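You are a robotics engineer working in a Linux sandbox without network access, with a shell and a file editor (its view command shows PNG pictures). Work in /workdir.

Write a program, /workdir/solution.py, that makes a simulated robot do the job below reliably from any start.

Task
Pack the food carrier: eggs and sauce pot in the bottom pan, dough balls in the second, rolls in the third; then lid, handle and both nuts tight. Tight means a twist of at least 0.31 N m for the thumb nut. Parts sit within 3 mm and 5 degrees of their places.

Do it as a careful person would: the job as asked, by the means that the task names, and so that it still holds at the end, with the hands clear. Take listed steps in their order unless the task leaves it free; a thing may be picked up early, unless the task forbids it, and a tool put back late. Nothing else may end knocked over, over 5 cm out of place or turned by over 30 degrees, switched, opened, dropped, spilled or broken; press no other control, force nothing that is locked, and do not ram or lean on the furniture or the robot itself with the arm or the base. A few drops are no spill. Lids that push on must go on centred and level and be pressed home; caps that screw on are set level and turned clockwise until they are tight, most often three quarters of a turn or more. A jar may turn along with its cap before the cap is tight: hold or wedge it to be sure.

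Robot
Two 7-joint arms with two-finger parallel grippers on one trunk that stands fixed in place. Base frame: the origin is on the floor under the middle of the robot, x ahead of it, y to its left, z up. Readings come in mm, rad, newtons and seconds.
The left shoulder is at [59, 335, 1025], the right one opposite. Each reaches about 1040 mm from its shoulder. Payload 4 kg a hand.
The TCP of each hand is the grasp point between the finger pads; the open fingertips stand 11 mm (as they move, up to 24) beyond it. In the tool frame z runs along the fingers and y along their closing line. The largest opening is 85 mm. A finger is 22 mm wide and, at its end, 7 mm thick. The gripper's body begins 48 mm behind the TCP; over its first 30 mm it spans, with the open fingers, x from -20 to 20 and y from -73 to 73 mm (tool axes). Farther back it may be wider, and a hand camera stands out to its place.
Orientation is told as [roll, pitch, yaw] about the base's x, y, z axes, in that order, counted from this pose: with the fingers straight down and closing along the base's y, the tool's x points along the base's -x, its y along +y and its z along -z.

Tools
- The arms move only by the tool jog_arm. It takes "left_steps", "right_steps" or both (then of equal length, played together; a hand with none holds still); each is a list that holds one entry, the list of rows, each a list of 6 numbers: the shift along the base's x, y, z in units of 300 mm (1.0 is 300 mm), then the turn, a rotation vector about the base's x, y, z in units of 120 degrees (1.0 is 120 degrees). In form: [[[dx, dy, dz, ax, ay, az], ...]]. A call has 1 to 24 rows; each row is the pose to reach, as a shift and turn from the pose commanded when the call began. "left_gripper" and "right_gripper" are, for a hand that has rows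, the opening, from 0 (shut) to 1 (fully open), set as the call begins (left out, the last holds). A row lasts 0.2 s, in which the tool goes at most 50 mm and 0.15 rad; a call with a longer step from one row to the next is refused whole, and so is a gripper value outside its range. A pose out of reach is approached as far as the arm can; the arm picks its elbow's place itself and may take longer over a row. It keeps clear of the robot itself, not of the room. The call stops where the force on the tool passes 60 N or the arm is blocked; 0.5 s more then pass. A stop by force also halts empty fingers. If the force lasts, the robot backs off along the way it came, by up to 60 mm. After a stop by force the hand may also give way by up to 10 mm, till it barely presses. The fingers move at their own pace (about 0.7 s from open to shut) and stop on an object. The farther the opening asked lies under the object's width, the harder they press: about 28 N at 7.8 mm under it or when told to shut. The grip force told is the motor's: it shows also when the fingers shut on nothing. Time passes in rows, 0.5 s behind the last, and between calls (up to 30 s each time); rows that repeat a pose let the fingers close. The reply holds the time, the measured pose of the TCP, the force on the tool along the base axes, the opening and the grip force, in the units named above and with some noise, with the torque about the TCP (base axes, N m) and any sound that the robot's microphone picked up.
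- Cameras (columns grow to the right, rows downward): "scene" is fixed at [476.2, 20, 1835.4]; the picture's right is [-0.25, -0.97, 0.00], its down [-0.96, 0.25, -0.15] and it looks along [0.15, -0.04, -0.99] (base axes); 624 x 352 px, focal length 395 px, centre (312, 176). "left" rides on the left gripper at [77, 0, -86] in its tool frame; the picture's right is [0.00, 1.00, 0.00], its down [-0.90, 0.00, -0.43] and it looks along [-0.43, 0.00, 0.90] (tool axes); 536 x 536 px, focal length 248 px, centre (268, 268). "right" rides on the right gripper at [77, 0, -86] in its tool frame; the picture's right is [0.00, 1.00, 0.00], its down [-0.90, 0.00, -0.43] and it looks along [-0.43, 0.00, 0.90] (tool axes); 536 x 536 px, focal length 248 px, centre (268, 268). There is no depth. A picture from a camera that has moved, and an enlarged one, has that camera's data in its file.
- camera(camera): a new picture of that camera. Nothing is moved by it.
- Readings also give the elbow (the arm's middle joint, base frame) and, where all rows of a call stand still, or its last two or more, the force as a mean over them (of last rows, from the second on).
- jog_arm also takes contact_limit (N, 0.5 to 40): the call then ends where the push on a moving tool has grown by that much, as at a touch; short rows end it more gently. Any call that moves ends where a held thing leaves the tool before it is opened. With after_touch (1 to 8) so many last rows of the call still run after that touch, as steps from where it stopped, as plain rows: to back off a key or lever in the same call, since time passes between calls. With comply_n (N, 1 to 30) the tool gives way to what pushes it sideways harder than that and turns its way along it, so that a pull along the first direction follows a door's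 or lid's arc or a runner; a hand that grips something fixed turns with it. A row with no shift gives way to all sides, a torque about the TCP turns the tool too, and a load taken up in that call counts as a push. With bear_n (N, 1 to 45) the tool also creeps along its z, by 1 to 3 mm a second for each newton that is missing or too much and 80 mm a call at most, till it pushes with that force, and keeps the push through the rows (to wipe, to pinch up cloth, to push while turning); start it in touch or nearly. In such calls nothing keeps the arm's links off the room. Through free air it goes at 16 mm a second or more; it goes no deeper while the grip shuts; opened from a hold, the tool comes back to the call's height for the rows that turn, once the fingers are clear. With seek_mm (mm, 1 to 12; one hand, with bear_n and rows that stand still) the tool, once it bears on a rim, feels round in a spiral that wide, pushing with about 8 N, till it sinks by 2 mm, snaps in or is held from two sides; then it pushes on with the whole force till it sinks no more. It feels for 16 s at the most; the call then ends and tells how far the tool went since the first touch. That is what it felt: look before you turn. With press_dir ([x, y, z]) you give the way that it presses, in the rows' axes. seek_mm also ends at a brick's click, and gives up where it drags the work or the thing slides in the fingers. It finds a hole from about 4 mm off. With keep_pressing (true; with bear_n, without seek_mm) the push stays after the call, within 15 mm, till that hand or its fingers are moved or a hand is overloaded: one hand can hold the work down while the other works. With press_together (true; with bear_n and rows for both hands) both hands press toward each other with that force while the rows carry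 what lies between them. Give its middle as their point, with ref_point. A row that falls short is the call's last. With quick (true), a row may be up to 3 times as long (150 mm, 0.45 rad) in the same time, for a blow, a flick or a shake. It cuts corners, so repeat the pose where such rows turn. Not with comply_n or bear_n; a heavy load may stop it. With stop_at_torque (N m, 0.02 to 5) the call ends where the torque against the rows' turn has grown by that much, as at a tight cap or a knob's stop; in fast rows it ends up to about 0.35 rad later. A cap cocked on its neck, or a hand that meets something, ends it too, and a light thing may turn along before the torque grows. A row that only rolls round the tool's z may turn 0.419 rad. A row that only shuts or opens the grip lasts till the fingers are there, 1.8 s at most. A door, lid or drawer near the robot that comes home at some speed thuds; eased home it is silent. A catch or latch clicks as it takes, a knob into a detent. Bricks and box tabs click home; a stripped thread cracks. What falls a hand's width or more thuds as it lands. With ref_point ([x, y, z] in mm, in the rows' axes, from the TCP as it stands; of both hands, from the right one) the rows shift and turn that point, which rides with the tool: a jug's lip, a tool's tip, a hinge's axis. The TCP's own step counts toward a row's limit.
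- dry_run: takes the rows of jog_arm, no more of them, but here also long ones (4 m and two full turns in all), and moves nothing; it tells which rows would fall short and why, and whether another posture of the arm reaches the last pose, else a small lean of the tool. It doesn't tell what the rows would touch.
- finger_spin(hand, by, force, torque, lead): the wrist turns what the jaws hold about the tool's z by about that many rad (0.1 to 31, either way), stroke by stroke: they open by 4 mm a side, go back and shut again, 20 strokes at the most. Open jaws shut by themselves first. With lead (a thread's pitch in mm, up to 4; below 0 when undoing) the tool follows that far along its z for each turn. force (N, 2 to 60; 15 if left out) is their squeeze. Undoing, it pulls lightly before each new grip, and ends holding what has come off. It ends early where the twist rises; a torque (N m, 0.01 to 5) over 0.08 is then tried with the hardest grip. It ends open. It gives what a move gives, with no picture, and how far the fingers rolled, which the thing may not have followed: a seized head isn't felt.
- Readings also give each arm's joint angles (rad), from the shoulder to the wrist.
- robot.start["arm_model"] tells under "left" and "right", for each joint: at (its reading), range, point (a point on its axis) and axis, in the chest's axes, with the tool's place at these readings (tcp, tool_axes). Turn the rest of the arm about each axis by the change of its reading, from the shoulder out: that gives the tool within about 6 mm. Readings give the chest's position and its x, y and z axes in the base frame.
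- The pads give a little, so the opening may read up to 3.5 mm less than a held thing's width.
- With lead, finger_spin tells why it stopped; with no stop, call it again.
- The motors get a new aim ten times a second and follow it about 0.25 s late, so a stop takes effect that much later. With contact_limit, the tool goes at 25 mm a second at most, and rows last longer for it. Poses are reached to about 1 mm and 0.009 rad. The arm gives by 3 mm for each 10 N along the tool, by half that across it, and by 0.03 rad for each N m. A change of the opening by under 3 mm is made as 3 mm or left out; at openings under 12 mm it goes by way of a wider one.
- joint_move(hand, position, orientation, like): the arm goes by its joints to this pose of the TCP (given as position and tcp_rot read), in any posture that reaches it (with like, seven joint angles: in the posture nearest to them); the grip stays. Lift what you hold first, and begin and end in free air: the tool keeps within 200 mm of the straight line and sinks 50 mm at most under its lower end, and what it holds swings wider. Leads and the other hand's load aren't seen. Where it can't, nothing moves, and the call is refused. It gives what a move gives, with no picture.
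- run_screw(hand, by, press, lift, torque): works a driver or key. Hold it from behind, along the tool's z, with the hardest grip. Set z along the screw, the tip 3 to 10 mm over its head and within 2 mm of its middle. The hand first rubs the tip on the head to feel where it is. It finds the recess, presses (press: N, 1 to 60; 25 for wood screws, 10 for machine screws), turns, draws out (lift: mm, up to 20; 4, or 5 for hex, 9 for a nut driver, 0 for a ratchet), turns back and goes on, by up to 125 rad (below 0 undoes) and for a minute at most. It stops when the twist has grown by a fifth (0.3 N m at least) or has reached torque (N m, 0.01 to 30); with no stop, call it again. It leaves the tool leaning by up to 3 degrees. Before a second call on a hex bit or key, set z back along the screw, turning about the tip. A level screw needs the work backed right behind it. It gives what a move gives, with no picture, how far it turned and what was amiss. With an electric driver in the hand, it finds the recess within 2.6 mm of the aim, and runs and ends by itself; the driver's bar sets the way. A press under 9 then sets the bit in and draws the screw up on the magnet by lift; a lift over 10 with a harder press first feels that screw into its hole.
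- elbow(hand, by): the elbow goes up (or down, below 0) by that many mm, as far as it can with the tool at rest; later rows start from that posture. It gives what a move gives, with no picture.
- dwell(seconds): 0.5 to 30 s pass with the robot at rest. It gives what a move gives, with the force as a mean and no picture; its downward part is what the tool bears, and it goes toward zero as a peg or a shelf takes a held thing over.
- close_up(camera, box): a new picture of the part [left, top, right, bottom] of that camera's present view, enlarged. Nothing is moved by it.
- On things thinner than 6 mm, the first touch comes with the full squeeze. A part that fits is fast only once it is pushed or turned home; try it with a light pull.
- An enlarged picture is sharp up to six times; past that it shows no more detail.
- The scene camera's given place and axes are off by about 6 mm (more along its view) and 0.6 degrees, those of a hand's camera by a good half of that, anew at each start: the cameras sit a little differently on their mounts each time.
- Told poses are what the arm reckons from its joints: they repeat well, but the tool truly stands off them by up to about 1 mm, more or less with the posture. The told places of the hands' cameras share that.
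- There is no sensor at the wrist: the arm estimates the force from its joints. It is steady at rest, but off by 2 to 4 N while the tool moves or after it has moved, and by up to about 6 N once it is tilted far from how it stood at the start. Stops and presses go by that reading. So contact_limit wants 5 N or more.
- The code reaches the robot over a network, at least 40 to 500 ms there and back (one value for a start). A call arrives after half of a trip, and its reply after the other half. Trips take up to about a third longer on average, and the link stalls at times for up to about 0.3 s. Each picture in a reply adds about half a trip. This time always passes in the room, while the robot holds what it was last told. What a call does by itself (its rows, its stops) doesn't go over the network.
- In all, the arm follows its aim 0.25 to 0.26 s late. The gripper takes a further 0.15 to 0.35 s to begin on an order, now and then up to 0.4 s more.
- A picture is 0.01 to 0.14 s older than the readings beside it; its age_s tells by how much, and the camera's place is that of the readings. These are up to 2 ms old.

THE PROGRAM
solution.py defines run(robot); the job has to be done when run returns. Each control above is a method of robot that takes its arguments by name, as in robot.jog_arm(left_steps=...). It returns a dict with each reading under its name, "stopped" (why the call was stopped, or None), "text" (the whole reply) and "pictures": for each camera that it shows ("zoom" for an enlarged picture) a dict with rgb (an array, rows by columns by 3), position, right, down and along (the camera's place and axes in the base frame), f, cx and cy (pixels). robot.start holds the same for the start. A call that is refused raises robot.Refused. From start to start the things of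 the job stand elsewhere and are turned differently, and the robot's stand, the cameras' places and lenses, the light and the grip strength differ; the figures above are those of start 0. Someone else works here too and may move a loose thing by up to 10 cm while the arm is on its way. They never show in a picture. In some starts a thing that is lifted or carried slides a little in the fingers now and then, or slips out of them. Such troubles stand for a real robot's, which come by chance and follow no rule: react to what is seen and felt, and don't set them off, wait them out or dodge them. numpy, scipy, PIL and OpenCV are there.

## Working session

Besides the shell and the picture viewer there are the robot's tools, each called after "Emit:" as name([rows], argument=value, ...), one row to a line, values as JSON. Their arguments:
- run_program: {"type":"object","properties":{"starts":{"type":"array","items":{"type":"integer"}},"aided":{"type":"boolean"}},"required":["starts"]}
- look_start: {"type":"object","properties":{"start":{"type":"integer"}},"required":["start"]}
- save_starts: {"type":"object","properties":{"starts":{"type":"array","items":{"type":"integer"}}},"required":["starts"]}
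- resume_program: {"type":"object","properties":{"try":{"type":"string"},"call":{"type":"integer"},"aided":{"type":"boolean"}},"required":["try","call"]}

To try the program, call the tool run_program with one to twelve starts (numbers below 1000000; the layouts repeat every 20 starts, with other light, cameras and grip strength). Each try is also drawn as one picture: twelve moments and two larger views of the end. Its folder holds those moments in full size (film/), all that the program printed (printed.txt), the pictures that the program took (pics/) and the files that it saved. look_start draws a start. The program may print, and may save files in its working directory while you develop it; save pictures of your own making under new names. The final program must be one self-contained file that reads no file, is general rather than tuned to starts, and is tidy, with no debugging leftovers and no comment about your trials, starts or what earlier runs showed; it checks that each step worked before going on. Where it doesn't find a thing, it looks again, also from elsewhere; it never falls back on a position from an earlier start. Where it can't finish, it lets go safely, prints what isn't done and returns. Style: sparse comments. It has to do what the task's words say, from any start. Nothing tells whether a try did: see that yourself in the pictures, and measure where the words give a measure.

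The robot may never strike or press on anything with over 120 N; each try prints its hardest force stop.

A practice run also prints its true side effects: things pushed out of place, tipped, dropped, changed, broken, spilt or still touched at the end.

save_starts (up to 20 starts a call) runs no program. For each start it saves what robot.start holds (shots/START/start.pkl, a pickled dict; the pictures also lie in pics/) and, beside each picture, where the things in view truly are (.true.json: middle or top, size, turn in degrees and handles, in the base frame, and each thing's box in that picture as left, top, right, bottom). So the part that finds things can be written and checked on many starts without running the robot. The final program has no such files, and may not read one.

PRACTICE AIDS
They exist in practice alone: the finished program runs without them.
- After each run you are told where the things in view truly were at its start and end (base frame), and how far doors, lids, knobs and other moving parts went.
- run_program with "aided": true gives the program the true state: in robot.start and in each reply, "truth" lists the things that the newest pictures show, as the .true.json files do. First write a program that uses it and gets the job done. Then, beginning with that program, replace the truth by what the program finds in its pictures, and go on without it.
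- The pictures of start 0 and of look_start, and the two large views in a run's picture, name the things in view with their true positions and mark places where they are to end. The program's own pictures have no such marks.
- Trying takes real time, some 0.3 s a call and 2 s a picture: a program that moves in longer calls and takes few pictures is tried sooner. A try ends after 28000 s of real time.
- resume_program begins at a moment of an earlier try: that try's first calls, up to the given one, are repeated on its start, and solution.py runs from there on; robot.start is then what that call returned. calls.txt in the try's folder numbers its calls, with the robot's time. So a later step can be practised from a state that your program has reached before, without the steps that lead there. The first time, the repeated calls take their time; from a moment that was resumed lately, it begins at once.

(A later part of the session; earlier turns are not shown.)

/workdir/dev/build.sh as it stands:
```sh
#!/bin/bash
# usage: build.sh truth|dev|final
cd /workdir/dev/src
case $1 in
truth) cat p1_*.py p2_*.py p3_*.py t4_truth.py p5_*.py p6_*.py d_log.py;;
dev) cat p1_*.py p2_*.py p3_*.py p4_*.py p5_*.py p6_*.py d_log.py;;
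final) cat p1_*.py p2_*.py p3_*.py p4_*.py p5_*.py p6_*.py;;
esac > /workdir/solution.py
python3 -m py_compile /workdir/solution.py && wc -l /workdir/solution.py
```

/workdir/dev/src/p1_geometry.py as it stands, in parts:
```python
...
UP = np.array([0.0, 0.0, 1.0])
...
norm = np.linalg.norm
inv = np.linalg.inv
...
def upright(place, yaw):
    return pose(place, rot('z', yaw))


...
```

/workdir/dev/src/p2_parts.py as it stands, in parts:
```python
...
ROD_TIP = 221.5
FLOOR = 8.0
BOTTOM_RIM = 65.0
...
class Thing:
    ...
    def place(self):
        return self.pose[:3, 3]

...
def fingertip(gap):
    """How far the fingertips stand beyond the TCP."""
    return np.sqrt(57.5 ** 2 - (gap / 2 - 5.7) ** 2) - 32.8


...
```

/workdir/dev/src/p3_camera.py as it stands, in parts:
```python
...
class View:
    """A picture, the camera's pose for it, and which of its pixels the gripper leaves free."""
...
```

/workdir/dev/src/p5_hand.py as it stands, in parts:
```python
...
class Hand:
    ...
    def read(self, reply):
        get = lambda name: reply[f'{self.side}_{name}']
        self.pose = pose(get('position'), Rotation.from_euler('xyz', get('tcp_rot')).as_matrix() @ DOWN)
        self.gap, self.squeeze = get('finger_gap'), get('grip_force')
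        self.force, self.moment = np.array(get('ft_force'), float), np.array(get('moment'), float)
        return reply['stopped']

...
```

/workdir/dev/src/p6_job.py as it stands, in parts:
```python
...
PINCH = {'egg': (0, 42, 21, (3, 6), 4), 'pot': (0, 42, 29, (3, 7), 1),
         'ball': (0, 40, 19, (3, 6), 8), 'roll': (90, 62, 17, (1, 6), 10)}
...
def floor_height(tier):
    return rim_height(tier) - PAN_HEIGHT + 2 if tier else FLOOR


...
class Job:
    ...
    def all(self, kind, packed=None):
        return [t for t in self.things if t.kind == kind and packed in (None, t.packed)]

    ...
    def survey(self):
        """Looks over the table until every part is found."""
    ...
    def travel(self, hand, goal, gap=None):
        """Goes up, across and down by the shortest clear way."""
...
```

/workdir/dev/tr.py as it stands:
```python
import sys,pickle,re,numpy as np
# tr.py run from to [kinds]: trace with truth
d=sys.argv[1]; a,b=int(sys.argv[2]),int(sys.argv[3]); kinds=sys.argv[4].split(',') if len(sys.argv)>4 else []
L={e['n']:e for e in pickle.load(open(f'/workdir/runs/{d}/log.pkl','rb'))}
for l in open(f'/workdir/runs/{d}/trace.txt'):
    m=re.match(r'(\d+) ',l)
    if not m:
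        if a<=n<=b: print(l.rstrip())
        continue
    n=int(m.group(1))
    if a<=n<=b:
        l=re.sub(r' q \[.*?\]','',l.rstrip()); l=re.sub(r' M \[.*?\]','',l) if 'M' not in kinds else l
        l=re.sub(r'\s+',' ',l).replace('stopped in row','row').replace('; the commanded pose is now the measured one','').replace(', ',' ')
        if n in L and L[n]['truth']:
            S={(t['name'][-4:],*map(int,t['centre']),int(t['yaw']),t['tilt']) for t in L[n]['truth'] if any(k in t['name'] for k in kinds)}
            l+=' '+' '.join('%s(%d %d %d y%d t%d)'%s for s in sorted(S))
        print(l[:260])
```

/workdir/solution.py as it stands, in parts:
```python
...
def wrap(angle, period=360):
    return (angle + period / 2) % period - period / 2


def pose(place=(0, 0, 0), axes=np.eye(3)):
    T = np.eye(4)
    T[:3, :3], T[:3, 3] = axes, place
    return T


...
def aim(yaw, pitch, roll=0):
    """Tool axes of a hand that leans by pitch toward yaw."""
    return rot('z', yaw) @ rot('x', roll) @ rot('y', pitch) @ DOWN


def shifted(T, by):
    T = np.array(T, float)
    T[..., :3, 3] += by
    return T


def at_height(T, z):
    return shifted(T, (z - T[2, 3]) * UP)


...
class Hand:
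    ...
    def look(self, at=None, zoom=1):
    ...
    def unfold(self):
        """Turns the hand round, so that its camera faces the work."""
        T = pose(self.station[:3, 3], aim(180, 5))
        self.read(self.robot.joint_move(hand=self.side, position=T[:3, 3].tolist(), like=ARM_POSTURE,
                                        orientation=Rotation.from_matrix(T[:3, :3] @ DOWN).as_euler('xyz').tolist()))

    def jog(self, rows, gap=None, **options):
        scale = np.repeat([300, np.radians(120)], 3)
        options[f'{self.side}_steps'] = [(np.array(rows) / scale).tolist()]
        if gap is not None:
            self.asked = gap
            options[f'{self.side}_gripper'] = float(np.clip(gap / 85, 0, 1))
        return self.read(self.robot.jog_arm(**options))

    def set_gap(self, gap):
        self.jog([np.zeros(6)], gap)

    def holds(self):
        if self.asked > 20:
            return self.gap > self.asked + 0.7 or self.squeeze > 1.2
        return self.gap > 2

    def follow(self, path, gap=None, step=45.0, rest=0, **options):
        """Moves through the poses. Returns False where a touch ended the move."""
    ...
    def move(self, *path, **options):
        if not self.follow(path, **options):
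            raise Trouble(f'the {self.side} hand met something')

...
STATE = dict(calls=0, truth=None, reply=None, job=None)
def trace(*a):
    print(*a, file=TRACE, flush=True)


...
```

```bash
cd /workdir; python3 dev/tr.py 018_start1 186 240 roll | cut -c1-220; python3 - <<'EOF'
import pickle
L=pickle.load(open('/workdir/runs/018_start1/log.pkl','rb'))
for e in L[-1]['truth']: print({k:v for k,v in e.items() if k not in('box','size')})
EOF
```

```text
186 None camera left stack_pan/thread_on/line_up/fit_held/look roll(674 -345 748 y-90 t0) roll(764 -345 748 y-90 t0)
187 274.1 jog l stack_pan/thread_on/line_up/settle 2 p [760.5 101.5 981.6] [ -0.3 26.3 -160. ] F [-1.7 0.8 -1.7] gap 4.8 23.6
188 275.1 jog l stack_pan/thread_on/line_up/settle 2 p [759.6 100.9 983.0] [ 0. 25.6 -159.9] F [-0.2 0.9 -2.4] gap 4.8 23.0
189 276.0 jog l stack_pan/thread_on/line_up/settle 2 p [759.5 102.1 982.2] [ 0.4 26.1 -160.3] F [-0.9 -0.2 -0.9] gap 4.8 24.3
190 None close_up left stack_pan/thread_on/line_up/fit_held/look roll(674 -345 748 y-90 t0) roll(764 -345 748 y-90 t0)
191 None camera left stack_pan/thread_on/line_up/fit_held/look roll(674 -345 748 y-90 t0) roll(764 -345 748 y-90 t0)
192 278.9 jog l stack_pan/thread_on/lower 10 p [759.9 102.4 961.9] [ 0.4 26. -160.3] F [0.2 2.0 0.7] gap 4.8 23.3
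193 None close_up left stack_pan/thread_on/fit_held/look roll(674 -345 748 y-90 t0) roll(764 -345 748 y-90 t0)
194 None camera left stack_pan/thread_on/fit_held/look roll(674 -345 748 y-90 t0) roll(764 -345 748 y-90 t0)
195 282.3 jog l stack_pan/thread_on/lower 11 p [759.8 102.1 903.5] [ 0.3 26.1 -160.3] F [-1.3 0.1 5.4] gap 4.8 23.4
196 284.5 jog l stack_pan/let_go/set_gap 1 p [759.7 102.1 903.5] [ 0.2 26.1 -160.3] F [0.0 0.5 3.0] gap 23.9 0.1
197 285.9 jog l stack_pan/rise 4 p [759.6 101.9 934.1] [ 0.2 26.1 -160.3] F [-0.3 0.8 -0.1] gap 23.9 0.0
198 288.7 jog l stack_pan/check_seat/view_from_above/travel 10 p [731.1 63.1 959.0] [ -0.2 25.6 157.9] F [-1.4 -0.8 -0.7] gap 23.9 0.0
199 None camera left stack_pan/check_seat/look roll(674 -345 748 y-90 t0) roll(764 -345 748 y-90 t0)
200 291.4 jog l pack/make_way/travel 10 p [540.0 269.0 1010.2] [ 0.3 25.6 -179.9] F [-0.7 -0.4 0.9] gap 23.9 0.1
201 295.9 jog r pack/pick/travel 10 p [760.1 -345.2 827.6] [ 0.2 22.1 -179.9] F [-0.4 -1.1 -0.1] gap 85.1 0.0
202 None camera right pack/pick/look roll(674 -345 748 y-90 t0) roll(764 -345 748 y-90 t0)
203 297.5 jog r pack/pick/travel 4 p [760.1 -344.6 790.8] [ -0.2 21.8 180. ] F [1.2 -1.4 0.1] gap 85.1 0.1
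204 None camera right pack/pick/look roll(674 -345 748 y-90 t0) roll(764 -345 748 y-90 t0)
205 298.5 jog r pack/pick 1 p [760.3 -344.6 791.2] [ 0.2 22.3 -179.8] F [0.6 -1.4 0.4] gap 85.1 0.0
206 300.5 jog r pack/pick/lower 7 p [760.2 -345.1 757.1] [ 0.1 22.2 -179.9] F [-0.4 0.3 1.3] gap 85.1 0.0
207 302.7 jog r pack/pick/set_gap 1 p [760.1 -345.4 757.3] [ 0.3 22.1 -179.9] F [-1.9 -0.3 1.8] gap 68.1 11.6 STOP row 1 (right hand): the held thing left the tool; the commanded pose is now the
208 304.2 jog r pack/pick/rise 3 p [760.0 -345.1 787.9] [ 0.4 22.1 -179.8] F [0.4 -2.2 -0.4] gap 59.6 0.1 STOP row 3 (right hand): the held thing left the tool; the commanded pose is now the
209 305.0 jog l recover 1 p [540.4 268.6 1010.2] [ 0.3 25.6 -179.9] F [0.0 0.2 0.4] gap 23.9 0.0
210 305.8 jog r recover 1 p [760.0 -345.1 787.8] [ 0.4 22.1 -179.8] F [0.6 -2.3 -0.3] gap 59.6 0.1
211 307.8 jog l recover/survey/travel 4 p [540.4 268.6 1010.2] [ 0.3 25.6 -179.9] F [0.0 0.2 0.4] gap 85.1 0.2
212 311.0 jog r recover/survey/travel 11 p [539.6 -267.5 1010.1] [ 0. 25.4 179.9] F [0.6 -1.3 0.6] gap 85.1 0.1
213 None camera left recover/survey/look roll(674 -345 748 y-90 t0) roll(762 -333 748 y-90 t0)
214 None camera right recover/survey/look roll(674 -345 748 y-90 t0) roll(762 -333 748 y-90 t0)
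215 315.0 jog r pack/pick/travel 10 p [758.7 -333.8 828.3] [ -0.1 22.4 179.8] F [-1.1 -0.8 -0.8] gap 85.1 0.0
216 None camera right pack/pick/look roll(674 -345 748 y-90 t0) roll(762 -333 748 y-90 t0)
217 316.6 jog r pack/pick/travel 4 p [757.8 -332.7 790.1] [ 0.1 21.6 -179.8] F [-0.4 -1.2 0.0] gap 85.1 0.1
218 None camera right pack/pick/look roll(674 -345 748 y-90 t0) roll(762 -333 748 y-90 t0)
219 317.5 jog r pack/pick 1 p [757.9 -333.0 790.4] [ 0. 22.1 -179.8] F [-0.3 -0.9 -0.1] gap 85.1 0.0
220 319.4 jog r pack/pick/lower 7 p [758.2 -332.8 756.4] [ 0. 22.1 -179.8] F [-0.5 -0.1 1.6] gap 85.1 0.1
221 320.6 jog r pack/pick/set_gap 1 p [758.3 -332.7 759.3] [ 0. 22.2 -179.8] F [-1.2 0.0 2.9] gap 61.2 4.5
222 321.8 jog r pack/pick/rise 3 p [758.3 -333.6 786.5] [ -0.1 22. -179.8] F [-0.5 -0.8 -0.5] gap 60.7 2.1
223 327.3 jog r pack/travel 23 p [767.5 33.7 944.1] [ 0. 22.1 -163.1] F [-1.1 -2.7 -0.5] gap 60.7 2.8
224 None camera right pack/look roll(674 -345 748 y-90 t0) roll(771 35 932 y-73 t0)
225 328.4 jog r pack/settle 2 p [766.2 32.5 943.1] [ 0.1 22.1 -162.6] F [-1.1 -1.5 -0.8] gap 60.7 3.0
226 329.4 jog r pack/settle 2 p [767.6 33.5 942.9] [ 0.1 22.1 -163.1] F [-0.1 -1.9 -0.9] gap 60.7 2.0
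227 330.4 jog r pack/settle 2 p [768.1 32.3 943.9] [ 0. 21.6 -162.6] F [-0.9 -2.0 0.0] gap 60.7 2.8
228 333.4 jog r pack/lower 12 p [767.8 32.8 883.3] [ 0. 21.6 -162.6] F [-0.8 -0.2 1.7] gap 60.7 1.7
229 334.6 jog r pack/let_go/set_gap 1 p [767.8 32.8 883.5] [ 0. 21.6 -162.6] F [-0.8 -0.7 2.1] gap 72.5 0.1
230 336.4 jog r pack/rise 6 p [767.5 32.8 943.1] [ 0. 21.5 -162.6] F [0.0 -1.7 0.5] gap 72.5 0.0
231 338.0 jog r pack/look_into_pan/view_from_above/travel 5 p [734.3 11.5 964.0] [ -0.2 25.8 -153.2] F [0.5 -0.8 0.4] gap 72.5 0.1
232 None camera right pack/look_into_pan/look roll(674 -345 748 y-90 t0) roll(776 32 866 y-85 t0)
233 None close_up right pack/look_into_pan/look roll(674 -345 748 y-90 t0) roll(776 32 866 y-85 t0)
234 339.2 jog l recover 1 p [539.8 268.1 1010.0] [ 0.3 25.6 -179.9] F [-0.3 -0.9 0.3] gap 85.1 0.2
235 340.0 jog r recover 1 p [734.4 11.6 964.1] [ -0.2 25.8 -153.2] F [0.5 -0.7 0.4] gap 72.5 0.1
236 341.4 jog l recover/survey/travel 4 p [539.8 268.0 1010.0] [ -0.3 25.5 179.8] F [-0.2 0.2 0.9] gap 85.1 0.1
237 344.6 jog r recover/survey/travel 11 p [539.4 -268.5 1009.9] [ 0.1 25.3 -179.9] F [0.6 -0.7 1.8] gap 85.1 0.1
238 None camera left recover/survey/look roll(674 -345 748 y-90 t0) roll(776 32 866 y-85 t0)
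239 None camera right recover/survey/look roll(674 -345 748 y-90 t0) roll(776 32 866 y-85 t0)
240 345.8 jog l recover 1 p [539.8 268.0 1010.1] [ -0.3 25.5 179.8] F [-1.7 -0.2 0.0] gap 85.1 0.1
{'name': 'stacking pan', 'centre': [788.0, 40.0, 871.0], 'yaw': -90.0, 'tilt': 0, 'foot_top_z': [842.0, 900.0]}
{'name': 'stacking pan', 'centre': [789.0, 40.0, 818.0], 'yaw': -90.0, 'tilt': 0, 'foot_top_z': [789.0, 847.0]}
{'name': 'boiled egg', 'centre': [797.0, 68.0, 759.0], 'yaw': -123.0, 'tilt': 22, 'foot_top_z': [728.0, 790.0]}
{'name': 'boiled egg', 'centre': [811.0, 18.0, 759.0], 'yaw': 166.0, 'tilt': 22, 'foot_top_z': [728.0, 790.0]}
{'name': 'sauce pot', 'centre': [755.0, 28.0, 759.0], 'yaw': -73.0, 'tilt': 0, 'foot_top_z': [740.0, 779.0]}
{'name': 'dough ball', 'centre': [763.0, 25.0, 808.0], 'yaw': -79.0, 'tilt': 33, 'foot_top_z': [778.0, 838.0]}
{'name': 'dough ball', 'centre': [793.0, 76.0, 808.0], 'yaw': -33.0, 'tilt': 27, 'foot_top_z': [777.0, 839.0]}
{'name': 'dough ball', 'centre': [824.0, 31.0, 808.0], 'yaw': -76.0, 'tilt': 27, 'foot_top_z': [777.0, 839.0]}
{'name': 'knotted roll', 'centre': [674.0, -345.0, 748.0], 'yaw': -90.0, 'tilt': 0, 'foot_top_z': [728.0, 768.0]}
{'name': 'knotted roll', 'centre': [776.0, 32.0, 866.0], 'yaw': -85.0, 'tilt': 0, 'foot_top_z': [846.0, 886.0]}
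{'name': 'carrier lid', 'centre': [804.0, -175.0, 742.0], 'yaw': -90.0, 'tilt': 0, 'foot_top_z': [728.0, 756.0], 'handles': [[804.0, -175.0, 752.0]]}
{'name': 'carrier handle', 'centre': [744.0, 450.0, 763.0], 'yaw': 0.0, 'tilt': 0, 'foot_top_z': [728.0, 797.0], 'handles': [[744.0, 450.0, 788.0]]}
{'name': 'thumb nut', 'centre': [614.0, 140.0, 736.0], 'yaw': -90.0, 'tilt': 0, 'foot_top_z': [728.0, 744.0]}
{'name': 'thumb nut', 'centre': [614.0, 75.0, 736.0], 'yaw': -90.0, 'tilt': 0, 'foot_top_z': [728.0, 744.0]}
{'name': 'carrier parts board', 'centre': [714.0, 40.0, 725.0], 'yaw': -90.0, 'tilt': 0, 'foot_top_z': [720.0, 731.0]}
{'name': 'bottom pan', 'centre': [789.0, 40.0, 839.0], 'yaw': -90.0, 'tilt': 0, 'foot_top_z': [728.0, 949.0]}
```

```bash
cd /workdir; for s in 2 4 5 6; do echo $s; python3 dev/tr.py 018_start$s 195 290 roll | grep  "r pack/pick/set_gap\|r pack/pick/rise\|pack/lower\|pack/look \|close_up right pack" | cut -c1-170; done; for s in 1 2 3 4 5 6; do echo $s;  python3 dev/tr.py 018_start$s 1 70 egg,pot | grep  "r pack/pick/set_gap\|pack/lower\|close_up right pack" | cut -c1-190; done
```

```text
2
205 320.2 jog r pack/pick/set_gap 1 p [760.3 -345.0 759.3] [ -0.3 22.2 179.8] F [-0.5 2.6 4.8] gap 61.2 3.8
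206 321.6 jog r pack/pick/rise 3 p [760.0 -345.9 787.2] [ -0.2 21.8 179.9] F [-0.4 2.1 0.7] gap 61.2 3.1
208 None camera right pack/look roll(674 -345 748 y-90 t0) roll(772 34 931 y-73 t0)
210 331.6 jog r pack/lower 12 p [767.6 32.8 882.9] [ 0.2 22.2 -162.8] F [0.4 2.9 1.7] gap 61.2 3.1
215 None close_up right pack/look_into_pan/look roll(674 -345 748 y-90 t0) roll(771 34 866 y-73 t0)
222 347.8 jog r pack/pick/set_gap 1 p [669.4 -345.8 758.8] [ -0.5 30.2 -180. ] F [-0.2 4.6 5.6] gap 61.2 4.6
223 349.0 jog r pack/pick/rise 3 p [669.0 -345.1 786.6] [ -0.4 30.1 -180. ] F [0.6 4.2 1.3] gap 61.2 3.6
225 None camera right pack/look roll(771 34 866 y-73 t0) roll(823 58 932 y-63 t1)
229 361.3 jog r pack/lower 12 p [817.1 55.0 882.8] [ 0.3 30.2 -153. ] F [-1.5 3.3 0.9] gap 61.2 3.7
234 None close_up right pack/look_into_pan/look roll(771 34 866 y-73 t0) roll(822 59 866 y-61 t0)
4
210 335.6 jog r pack/pick/set_gap 1 p [760.6 -345.3 759.0] [ 0. 22.1 -180. ] F [-3.1 0.8 2.6] gap 61.6 4.1
211 336.9 jog r pack/pick/rise 3 p [760.7 -345.9 787.5] [ -0.1 22. 180. ] F [-1.9 0.7 -1.9] gap 61.1 2.7
213 None camera right pack/look roll(674 -345 748 y-90 t0) roll(771 34 931 y-73 t0)
217 349.4 jog r pack/lower 12 p [767.1 33.0 882.0] [ 0.4 22.1 -163. ] F [-1.9 0.3 -0.1] gap 61.1 3.1
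222 None close_up right pack/look_into_pan/look roll(674 -345 748 y-90 t0) roll(770 32 867 y-75 t1)
229 365.5 jog r pack/pick/set_gap 1 p [668.3 -345.4 759.2] [ -0.1 30.1 179.7] F [-2.6 1.5 2.7] gap 61.1 4.1
230 366.9 jog r pack/pick/rise 3 p [667.7 -344.6 787.7] [ -0.1 30. 179.7] F [-1.3 0.6 -2.4] gap 61.1 2.7
232 None camera right pack/look roll(770 32 867 y-75 t1) roll(820 61 931 y-53 t0)
236 379.4 jog r pack/lower 12 p [814.7 58.4 882.6] [ 0.1 29.8 -142.9] F [-1.1 1.7 1.0] gap 61.1 3.1
241 None close_up right pack/look_into_pan/look roll(770 32 867 y-75 t1) roll(819 63 868 y-51 t1)
5
211 364.0 jog r pack/pick/set_gap 1 p [760.5 -344.5 757.7] [ 0.5 22.3 -179.8] F [-0.1 -1.9 1.2] gap 61.6 7.6 STOP row 1 (right hand): the held thing left the tool; the co
212 365.4 jog r pack/pick/rise 3 p [760.6 -344.1 787.2] [ 0.5 22.3 -179.8] F [0.3 -1.4 -1.0] gap 60.4 1.5
214 None camera right pack/look roll(674 -345 748 y-90 t0) roll(773 34 933 y-73 t1)
217 377.4 jog r pack/lower 12 p [767.8 32.7 882.3] [ 0.4 21.9 -162.8] F [0.6 -2.1 -2.4] gap 60.4 2.1
222 None close_up right pack/look_into_pan/look roll(674 -345 748 y-90 t0) roll(774 37 866 y-70 t0)
229 395.2 jog r pack/pick/set_gap 1 p [668.5 -344.7 758.7] [ 0.4 30.3 -179.4] F [-0.5 -1.6 -0.3] gap 60.8 4.2
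230 396.6 jog r pack/pick/rise 3 p [667.9 -344.6 786.8] [ 0.4 30.1 -179.5] F [-0.3 -1.7 -2.8] gap 60.8 3.1
232 None camera right pack/look roll(774 37 866 y-70 t0) roll(821 57 929 y-63 t4)
236 409.8 jog r pack/lower 12 p [817.2 55.4 882.1] [ 0.5 29.9 -152.4] F [-0.3 -1.3 -0.8] gap 60.8 3.0
241 None close_up right pack/look_into_pan/look roll(770 35 866 y-69 t0) roll(821 58 866 y-59 t0)
6
224 335.0 jog r pack/pick/set_gap 1 p [760.8 -344.5 759.2] [ 0.4 22.1 -179.9] F [-0.2 0.3 0.8] gap 61.2 4.3
225 336.3 jog r pack/pick/rise 3 p [759.5 -344.9 786.8] [ 0.3 22. -179.9] F [0.3 -0.2 0.0] gap 61.2 3.0
227 None camera right pack/look roll(674 -345 748 y-90 t0) roll(772 34 932 y-73 t0)
231 348.2 jog r pack/lower 12 p [767.2 33.0 883.3] [ -0.1 22.1 -162.7] F [-1.8 0.5 -1.0] gap 61.2 3.4
236 None close_up right pack/look_into_pan/look roll(674 -345 748 y-90 t0) roll(772 33 866 y-74 t0)
243 363.4 jog r pack/pick/set_gap 1 p [669.1 -344.5 758.8] [ 0.4 30.2 -179.9] F [-0.7 0.5 4.0] gap 61.2 3.8
244 364.7 jog r pack/pick/rise 3 p [668.6 -344.5 786.0] [ 0.3 30. -179.9] F [-0.4 0.5 -1.7] gap 60.8 2.9
246 None camera right pack/look roll(772 33 866 y-74 t0) roll(824 58 932 y-63 t0)
248 374.6 jog r pack/lower 12 p [817.1 55.5 882.8] [ 0.1 30. -152.6] F [0.0 -0.1 -0.9] gap 61.2 3.5
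253 None close_up right pack/look_into_pan/look roll(772 33 866 y-74 t0) roll(822 58 866 y-62 t0)
1
13 33.9 jog r pack/pick/set_gap 1 p [592.5 -279.7 772.5] [ -0.2 18. 180. ] F [-0.8 -1.1 2.3] gap 41.6 18.4
20 46.0 jog r pack/lower 14 p [754.9 28.0 784.6] [ 0.1 17.7 -163.1] F [0.2 -1.3 2.5] gap 41.6 19.4 STOP row 14 (right hand): the force on the tool changed by as much as was asked; the
25 None close_up right pack/look_into_pan/look  egg(594 -198 748 y-88 t8)  egg(594 -113 748 y-88 t8)  pot(755 28 759 y-73 t0)
32 62.0 jog r pack/pick/set_gap 1 p [594.2 -118.3 764.6] [ 0. 29.8 -88.4] F [-0.1 -0.9 2.1] gap 41.6 15.1
37 71.9 jog r pack/lower 14 p [794.6 68.2 776.8] [ -0.3 29.8 -123. ] F [2.1 -2.1 0.6] gap 41.6 14.9
42 None close_up right pack/look_into_pan/look  egg(594 -198 748 y-88 t8)  egg(797 68 759 y-123 t22)  pot(755 28 759 y-73 t0)
49 88.1 jog r pack/pick/set_gap 1 p [594.2 -203.9 765.2] [ -0.2 29.8 -88.1] F [0.1 -1.1 0.6] gap 41.6 15.4
55 100.5 jog r pack/lower 14 p [810.1 18.1 778.6] [ 0.2 30.2 167.1] F [1.9 -0.1 3.2] gap 41.6 16.2
60 None close_up right pack/look_into_pan/look  egg(797 68 759 y-123 t22)  egg(811 18 759 y166 t22)  pot(755 28 759 y-73 t0)
2
13 36.1 jog r pack/pick/set_gap 1 p [592.2 -280.3 772.7] [ -0.1 17.6 179.7] F [-0.3 2.5 2.1] gap 41.5 16.3
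18 46.4 jog r pack/lower 14 p [754.4 27.9 784.4] [ 0. 18. -162.6] F [0.6 1.9 4.2] gap 41.5 17.0
23 None close_up right pack/look_into_pan/look  egg(594 -198 748 y-88 t8)  egg(594 -113 748 y-88 t8)  pot(756 28 759 y-73 t0)
30 63.6 jog r pack/pick/set_gap 1 p [593.9 -118.6 764.6] [ -0.1 29.9 -88. ] F [-0.1 0.2 1.4] gap 41.5 13.7
36 75.2 jog r pack/lower 14 p [794.8 68.3 777.0] [ -0.1 29.9 -123. ] F [0.2 1.3 0.4] gap 41.5 14.2
41 None close_up right pack/look_into_pan/look  egg(594 -198 748 y-88 t8)  egg(801 71 759 y-124 t16)  pot(756 28 759 y-73 t0)
48 93.0 jog r pack/pick/set_gap 1 p [594.7 -203.4 765.0] [ 0.2 29.9 -88. ] F [0.3 -0.4 0.8] gap 41.5 13.8
53 104.9 jog r pack/lower 14 p [813.9 20.2 777.5] [ 0.1 30.2 167.3] F [0.5 4.2 3.9] gap 41.5 13.1
58 None close_up right pack/look_into_pan/look  egg(801 71 759 y-124 t15)  egg(818 13 759 y164 t19)  pot(756 28 759 y-73 t0)
3
13 36.7 jog r pack/pick/set_gap 1 p [591.8 -279.7 772.8] [ 0.4 18.2 -179.7] F [0.1 -1.1 1.4] gap 41.7 17.9
20 50.2 jog r pack/lower 14 p [754.6 27.8 784.8] [ -0.1 18.1 -162.9] F [0.2 -0.3 0.5] gap 41.7 17.8 STOP row 14 (right hand): the force on the tool changed by as much as was asked; the
25 None close_up right pack/look_into_pan/look  egg(594 -198 748 y-88 t8)  egg(594 -113 748 y-88 t8)  pot(756 29 759 y-73 t0)
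32 68.8 jog r pack/pick/set_gap 1 p [594.9 -118.4 764.7] [ 0. 29.8 -88.5] F [-1.0 0.0 2.3] gap 41.7 14.7
38 81.0 jog r pack/lower 14 p [795.3 68.3 777.0] [ 0.1 30. -122.6] F [0.7 -1.1 1.2] gap 41.7 14.6
43 None close_up right pack/look_into_pan/look  egg(594 -198 748 y-88 t8)  egg(806 70 759 y-124 t24)  pot(756 29 759 y-73 t0)
4
13 35.9 jog r pack/pick/set_gap 1 p [592.1 -279.6 772.5] [ -0.3 18. 180. ] F [-1.9 1.3 0.0] gap 41.6 18.2
19 47.8 jog r pack/lower 14 p [754.8 27.7 784.5] [ -0.2 17.9 -162.7] F [-1.5 0.5 2.5] gap 41.6 17.7 STOP row 14 (right hand): the force on the tool changed by as much as was asked; the
24 None close_up right pack/look_into_pan/look  egg(594 -198 748 y-88 t8)  egg(594 -113 748 y-88 t8)  pot(756 28 759 y-73 t0)
31 65.7 jog r pack/pick/set_gap 1 p [594.7 -118.6 764.6] [ -0.2 29.7 -88.4] F [-0.8 0.5 1.5] gap 41.6 14.6
36 76.6 jog r pack/lower 14 p [795.0 67.8 777.4] [ -0.3 30. -123.1] F [-2.4 0.2 0.8] gap 41.6 14.6
41 None close_up right pack/look_into_pan/look  egg(594 -198 748 y-88 t8)  egg(804 70 759 y-127 t24)  pot(756 28 759 y-73 t0)
48 95.1 jog r pack/pick/set_gap 1 p [594.1 -202.9 765.0] [ -0.3 30.1 -88. ] F [-1.4 1.0 1.4] gap 41.6 15.2
55 109.4 jog r pack/lower 14 p [814.3 18.6 777.2] [ 0.2 30.1 166.9] F [0.7 2.8 -0.1] gap 41.6 15.1
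60 None close_up right pack/look_into_pan/look  egg(804 70 759 y-126 t24)  egg(813 18 759 y170 t22)  pot(756 28 759 y-73 t0)
5
13 37.8 jog r pack/pick/set_gap 1 p [592.2 -279.4 772.9] [ 0.1 18.3 179.8] F [0.2 -2.8 0.2] gap 41.6 22.8
20 51.7 jog r pack/lower 14 p [754.2 27.9 785.0] [ 0. 18.3 -163.1] F [1.0 -1.7 0.2] gap 41.6 23.1 STOP row 14 (right hand): the force on the tool changed by as much as was asked; the
25 None close_up right pack/look_into_pan/look  egg(594 -198 748 y-88 t8)  egg(594 -113 748 y-88 t8)  pot(755 28 759 y-73 t0)
32 70.9 jog r pack/pick/set_gap 1 p [595.1 -118.8 765.2] [ 0.1 29.9 -88.3] F [-1.5 -2.7 -0.6] gap 41.6 23.0
39 84.5 jog r pack/lower 14 p [794.8 67.8 777.8] [ 0. 30.2 -123. ] F [0.3 -1.9 -0.5] gap 41.6 22.7
44 None close_up right pack/look_into_pan/look  egg(594 -198 748 y-88 t8)  egg(799 70 759 y-123 t15)  pot(755 28 759 y-73 t0)
51 104.1 jog r pack/pick/set_gap 1 p [594.5 -204.4 765.5] [ 0. 30. -87.8] F [-2.2 -2.0 -0.6] gap 41.2 22.7
58 119.7 jog r pack/lower 14 p [810.2 17.5 780.9] [ 0.2 30. 167.4] F [0.5 0.3 -0.9] gap 41.2 22.9 STOP row 14 (right hand): the force on the tool changed by as much as was asked; the
63 None close_up right pack/look_into_pan/look  egg(799 70 759 y-123 t15)  egg(815 12 759 y164 t18)  pot(755 28 759 y-73 t0)
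6
13 34.6 jog r pack/pick/set_gap 1 p [592.6 -279.8 773.1] [ 0.1 17.9 -179.8] F [-0.8 0.9 -1.1] gap 41.6 17.4
20 46.8 jog r pack/lower 14 p [754.4 28.4 785.1] [ 0.2 18.2 -163. ] F [-1.2 0.1 3.7] gap 41.6 17.1
25 None close_up right pack/look_into_pan/look  egg(594 -198 748 y-88 t8)  egg(594 -113 748 y-88 t8)  pot(756 28 759 y-73 t0)
32 63.3 jog r pack/pick/set_gap 1 p [594.6 -118.7 764.2] [ 0. 30. -88.1] F [-1.9 0.5 -0.6] gap 41.6 17.4
38 74.7 jog r pack/lower 14 p [795.3 68.0 776.7] [ 0. 30.2 -123. ] F [-0.7 1.4 -1.1] gap 41.6 17.2
43 None close_up right pack/look_into_pan/look  egg(594 -198 748 y-88 t8)  egg(798 68 759 y-124 t22)  pot(756 28 759 y-73 t0)
50 91.4 jog r pack/pick/set_gap 1 p [594.5 -203.7 764.7] [ 0. 29.9 -88.2] F [-0.4 0.2 -0.2] gap 41.6 16.7
57 105.0 jog r pack/lower 14 p [812.7 19.7 777.4] [ -0.3 29.7 167.4] F [1.4 -0.2 -1.6] gap 41.6 16.7
62 None close_up right pack/look_into_pan/look  egg(798 68 759 y-124 t22)  egg(814 18 759 y167 t22)  pot(756 28 759 y-73 t0)
```

```bash
cd /workdir; ls runs/018_start6/pics | sed -n 1,12p; python3 - <<'EOF'
import pickle,glob
for s in (1,6,2):
    L=pickle.load(open(f'/workdir/runs/018_start{s}/log.pkl','rb'))
    print(s,[(e['n'],e['tag'][:14],e['load']) for e in L if (e['zoom'] and 'look_into' in e['tag']) or e['tag']=='pack/look'])
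EOF
```

```text
000_left.json
000_left.png
000_right.json
000_right.png
000_scene.json
000_scene.png
007_left.json
007_left.png
008_right.json
008_right.png
011_right.json
011_right.png
1 [(25, 'pack/look_into', None), (42, 'pack/look_into', None), (60, 'pack/look_into', None), (120, 'pack/look_into', None), (138, 'pack/look_into', None), (157, 'pack/look_into', None), (233, 'pack/look_into', None)]
6 [(25, 'pack/look_into', None), (43, 'pack/look_into', None), (62, 'pack/look_into', None), (124, 'pack/look_into', None), (155, 'pack/look_into', None), (174, 'pack/look_into', None), (236, 'pack/look_into', None), (253, 'pack/look_into', None)]
2 [(23, 'pack/look_into', None), (41, 'pack/look_into', None), (58, 'pack/look_into', None), (120, 'pack/look_into', None), (137, 'pack/look_into', None), (155, 'pack/look_into', None), (215, 'pack/look_into', None), (234, 'pack/look_into', None)]
```

```bash
cd /workdir; ls runs/018_start6/pics/*.png | sed 's/.*\///' | head -40 | tr '\n' ' '; python3 dev/tr.py 018_start6 1 80 | grep "camera\|close_up" | cut -d' ' -f1,3,4 | tr '\n' ';'; cat runs/018_start6/pics/011_right.json
```

```text
000_left.png 000_right.png 000_scene.png 007_left.png 008_right.png 011_right.png 013_right.png 021_right.png 030_right.png 032_zoom.png 034_right.png 037_right.png 045_right.png 054_right.png 055_zoom.png 057_right.png 060_right.png 068_right.png 078_right.png 079_zoom.png 083_left.png 084_zoom.png 085_zoom.png 087_left.png 089_left.png 100_zoom.png 101_left.png 105_zoom.png 106_left.png 111_zoom.png 112_left.png 116_zoom.png 117_left.png 120_zoom.png 121_left.png 127_left.png 131_right.png 133_right.png 140_right.png 149_right.png 5 camera left;6 camera right;8 camera right;10 camera right;16 camera right;24 camera right;25 close_up right;27 camera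 right;29 camera right;35 camera right;42 camera right;43 close_up right;45 camera right;47 camera right;53 camera right;61 camera right;62 close_up right;65 camera left;66 close_up left;67 close_up left;69 camera left;71 camera left;80 close_up left;{"position": [638.8, -279.6, 939.8], "right": [0.0016, -1.0, 0.0015], "down": [-0.9913, -0.0013, 0.1314], "along": [-0.1314, -0.0017, -0.9913], "f": 248.2, "cx": 268.0, "cy": 268.0, "age_s": 0.039}
```

```bash
cd /workdir; cat > dev/data.py <<'EOF'
import pickle, glob, os, json, sys, time, numpy as np, cv2
for _p in ('p1_geometry', 'p2_parts', 'p3_camera', 'p4_vision', 'p5_hand', 'p6_job'):
    _f = f'/workdir/dev/src/{_p}.py'
    if os.path.exists(_f): exec(compile(open(_f).read(), _f, 'exec'))
np.set_printoptions(suppress=True, linewidth=220, precision=2)
NAMES = {'stacking pan': 'pan', 'boiled egg': 'egg', 'sauce pot': 'pot', 'dough ball': 'ball', 'knotted roll': 'roll',
         'carrier lid': 'lid', 'carrier handle': 'handle', 'thumb nut': 'nut', 'bottom pan': 'carrier'}
HALF = {'pan': 29, 'egg': 20.5, 'pot': 19.3, 'ball': 17, 'roll': 20, 'lid': 14, 'handle': 34.7, 'nut': 8, 'carrier': 110.8}
def load(run):
    L = pickle.load(open(f'/workdir/runs/{run}/log.pkl', 'rb'))
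    F = sorted([f for f in glob.glob(f'/workdir/runs/{run}/pics/*.png') if not os.path.basename(f).startswith('000')], key=lambda f: int(os.path.basename(f).split('_')[0]))
    F = F[len(F) - len(L):] if len(F) > len(L) else F
    for e, f in zip(L, F): e['file'], e['run'] = f, run
    return L[:len(F)]
def view_of(e):
    rgb = cv2.imread(e['file'])[..., ::-1]
    v = View(dict(rgb=rgb, f=e['f'], cx=e['middle'][0], cy=e['middle'][1]), e['pose'] @ inv(e['mount']), e['mount'], e['gap'])
    v.e = e
    return v
def truths(e):
    out = []
    for t in e['truth'] or []:
        if t['name'] in NAMES:
            k = NAMES[t['name']]; th = Thing(k, upright(np.array(t['centre'], float) - HALF[k] * UP, t['yaw'])); th.tilt = t['tilt']
            if not any(o.kind == k and norm(o.place - th.place) < 2 for o in out): out.append(th)
    return out
def known(e):
    out = []
    for k, T, packed, lost in e['things']:
        t = Thing(k, T); t.packed, t.lost = packed, lost; out.append(t)
    return out
def sheet(images, cols, name, size=None):
    ims = [np.clip(i, 0, 255).astype(np.uint8) for i in images]
    ims = [cv2.cvtColor(i, cv2.COLOR_GRAY2RGB) if i.ndim == 2 else i for i in ims]
    if size: ims = [cv2.resize(i, (size, int(size * i.shape[0] / i.shape[1])), interpolation=cv2.INTER_AREA if size < i.shape[1] else cv2.INTER_CUBIC) for i in ims]
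    h, w = max(i.shape[0] for i in ims), max(i.shape[1] for i in ims)
    out = np.zeros((h * ((len(ims) + cols - 1) // cols), w * cols, 3), np.uint8)
    for k, i in enumerate(ims): out[k // cols * h:k // cols * h + i.shape[0], k % cols * w:k % cols * w + i.shape[1]] = i
    cv2.imwrite('/workdir/tmp/' + name, out[..., ::-1])
EOF
python3 - <<'EOF'
exec(open('/workdir/dev/data.py').read())
ims=[]
for s,ns in ((1,(120,157,233,60)),(6,(124,174,253,62)),(2,(120,155,234,58))):
    L={e['n']:e for e in load(f'018_start{s}')}
    ims+=[view_of(L[n]).rgb for n in ns]
sheet(ims,4,'a.png',400)
EOF
```

```text
(no output)
```

View /workdir/tmp/a.png

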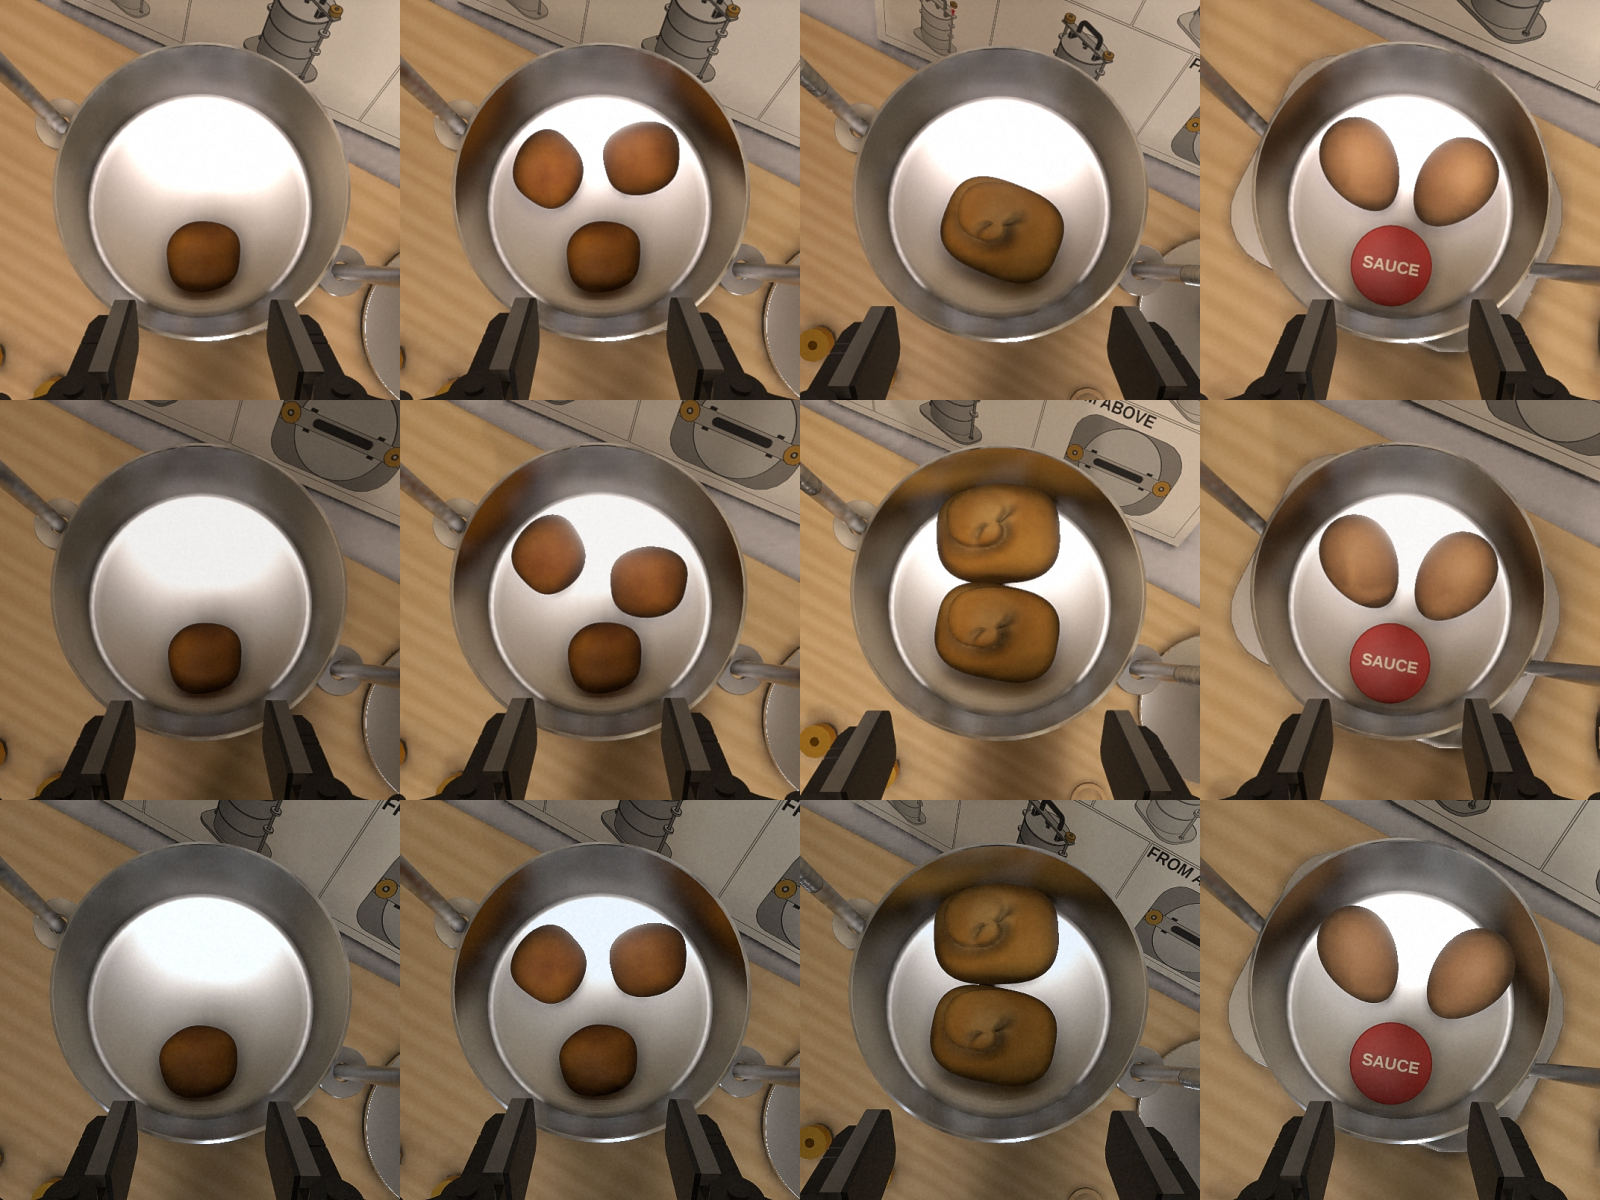

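```bash
cd /workdir; sed -i 's/^FLOOR = 8.0/FLOOR = 12.0/' dev/src/p2_parts.py; sed -i 's/PAN_HEIGHT + 2 if tier/PAN_HEIGHT + 4 if tier/' dev/src/p6_job.py
cat > dev/x_soft.py <<'EOF'


def soft_test(robot):
    job = Job(robot)
    for hand in job.hands:
        hand.unfold()
    job.survey()
    hand = job.hands[1]
    def grip(kind, pitch, height, deep):
        yaw, width, _, (aside, _), _ = PINCH[kind]
        axes = aim(yaw, pitch)
        return pose(height * UP + axes @ [aside, 0, deep - fingertip(width)], axes)
    def cycle(thing, name, pitch, height, deep, asks, wide, back=0):
        hand.look(thing.place, 4)
        t = min([t for t in truths(hand.look(thing.place, 4) if 0 else type('V', (), dict(truth=STATE['truth']))) if t.kind == thing.kind], key=lambda t: norm(t.place - thing.place))
        thing.pose = at_height(t.pose, 728)
        yaw = 180 + rng.uniform(-30, 30) if thing.kind == 'ball' else 180 + wrap(thing.yaw + 90, 180)
        T = upright(thing.place, yaw - PINCH[thing.kind][0]) @ grip(thing.kind, pitch, height, deep)
        hand.move(at_height(T, hand.place[2]), gap=wide)
        hand.move(T, step=10, rest=1)
        out = []
        for a in asks:
            t0, z0 = STATE['reply']['time_s'], hand.place[2]
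            if back and a == asks[-1]:
                stop = hand.jog([np.r_[0, 0, back * k, 0, 0, 0] for k in (.5, 1, 1, 1)], a)
            else:
                stop = hand.jog([np.zeros(6)], a)
            out.append('%.1f/%.1f%s(%.1fs z%+.1f)' % (hand.gap, hand.squeeze, '!' if stop else '', STATE['reply']['time_s'] - t0, hand.place[2] - z0))
        ok = hand.follow([shifted(T, 12 * UP)], step=6)
        out.append('up %.1f/%.1f %s' % (hand.gap, hand.squeeze, '' if hand.holds() else 'LOST'))
        hand.follow([shifted(T, 1.5 * UP)], step=6)
        hand.set_gap(wide)
        hand.follow([shifted(T, 36 * UP)], step=20)
        trace('RES', thing.kind, name, round(yaw), *out)
    rng = np.random.default_rng(1)
    balls, rolls = job.all('ball'), job.all('roll')
    for k, thing in enumerate(balls + rolls):
        job.travel(hand, upright(thing.place + 45 * UP, 180) @ grip('ball', 25, 19, 6), 85)
        for c in range(6 if k < 3 else 10):
            if thing.kind == 'ball':
                name, args = [('direct', (25, 19, 6, [38], 62)), ('steps', (25, 19, 6, [46, 42, 38], 62)), ('deep', (18, 20, 11, [38], 62))][(c + k) % 3]
            else:
                name, args = [('direct', (25, 17, 6, [61], 85)), ('near', (25, 17, 6, [74, 61], 85)), ('deep', (18, 19, 11, [61], 85)),
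                              ('back', (25, 15, 6, [74, 61], 85, 2)), ('high', (25, 23, 10, [61], 85))][c % 5]
            cycle(thing, name, *args)
    job.travel(hand, hand.station)


_run = soft_test
EOF
dev/build.sh truth; cat dev/x_soft.py >> solution.py; python3 dev/mock.py {} q; grep RES tmp/mock/trace.txt | head -3
```

```text
1176 /workdir/solution.py
calls 336 time 412.5 cpu 3
RES ball direct 181 40.0/4.0(1.4s z+0.0) up 40.0/4.0 
RES ball steps 207 46.0/0.0(1.4s z+0.0) 42.0/0.0(1.4s z+0.0) 40.0/4.0(1.4s z+0.0) up 40.0/4.0 
RES ball deep 159 40.0/4.0(1.4s z+0.0) up 40.0/4.0 
```

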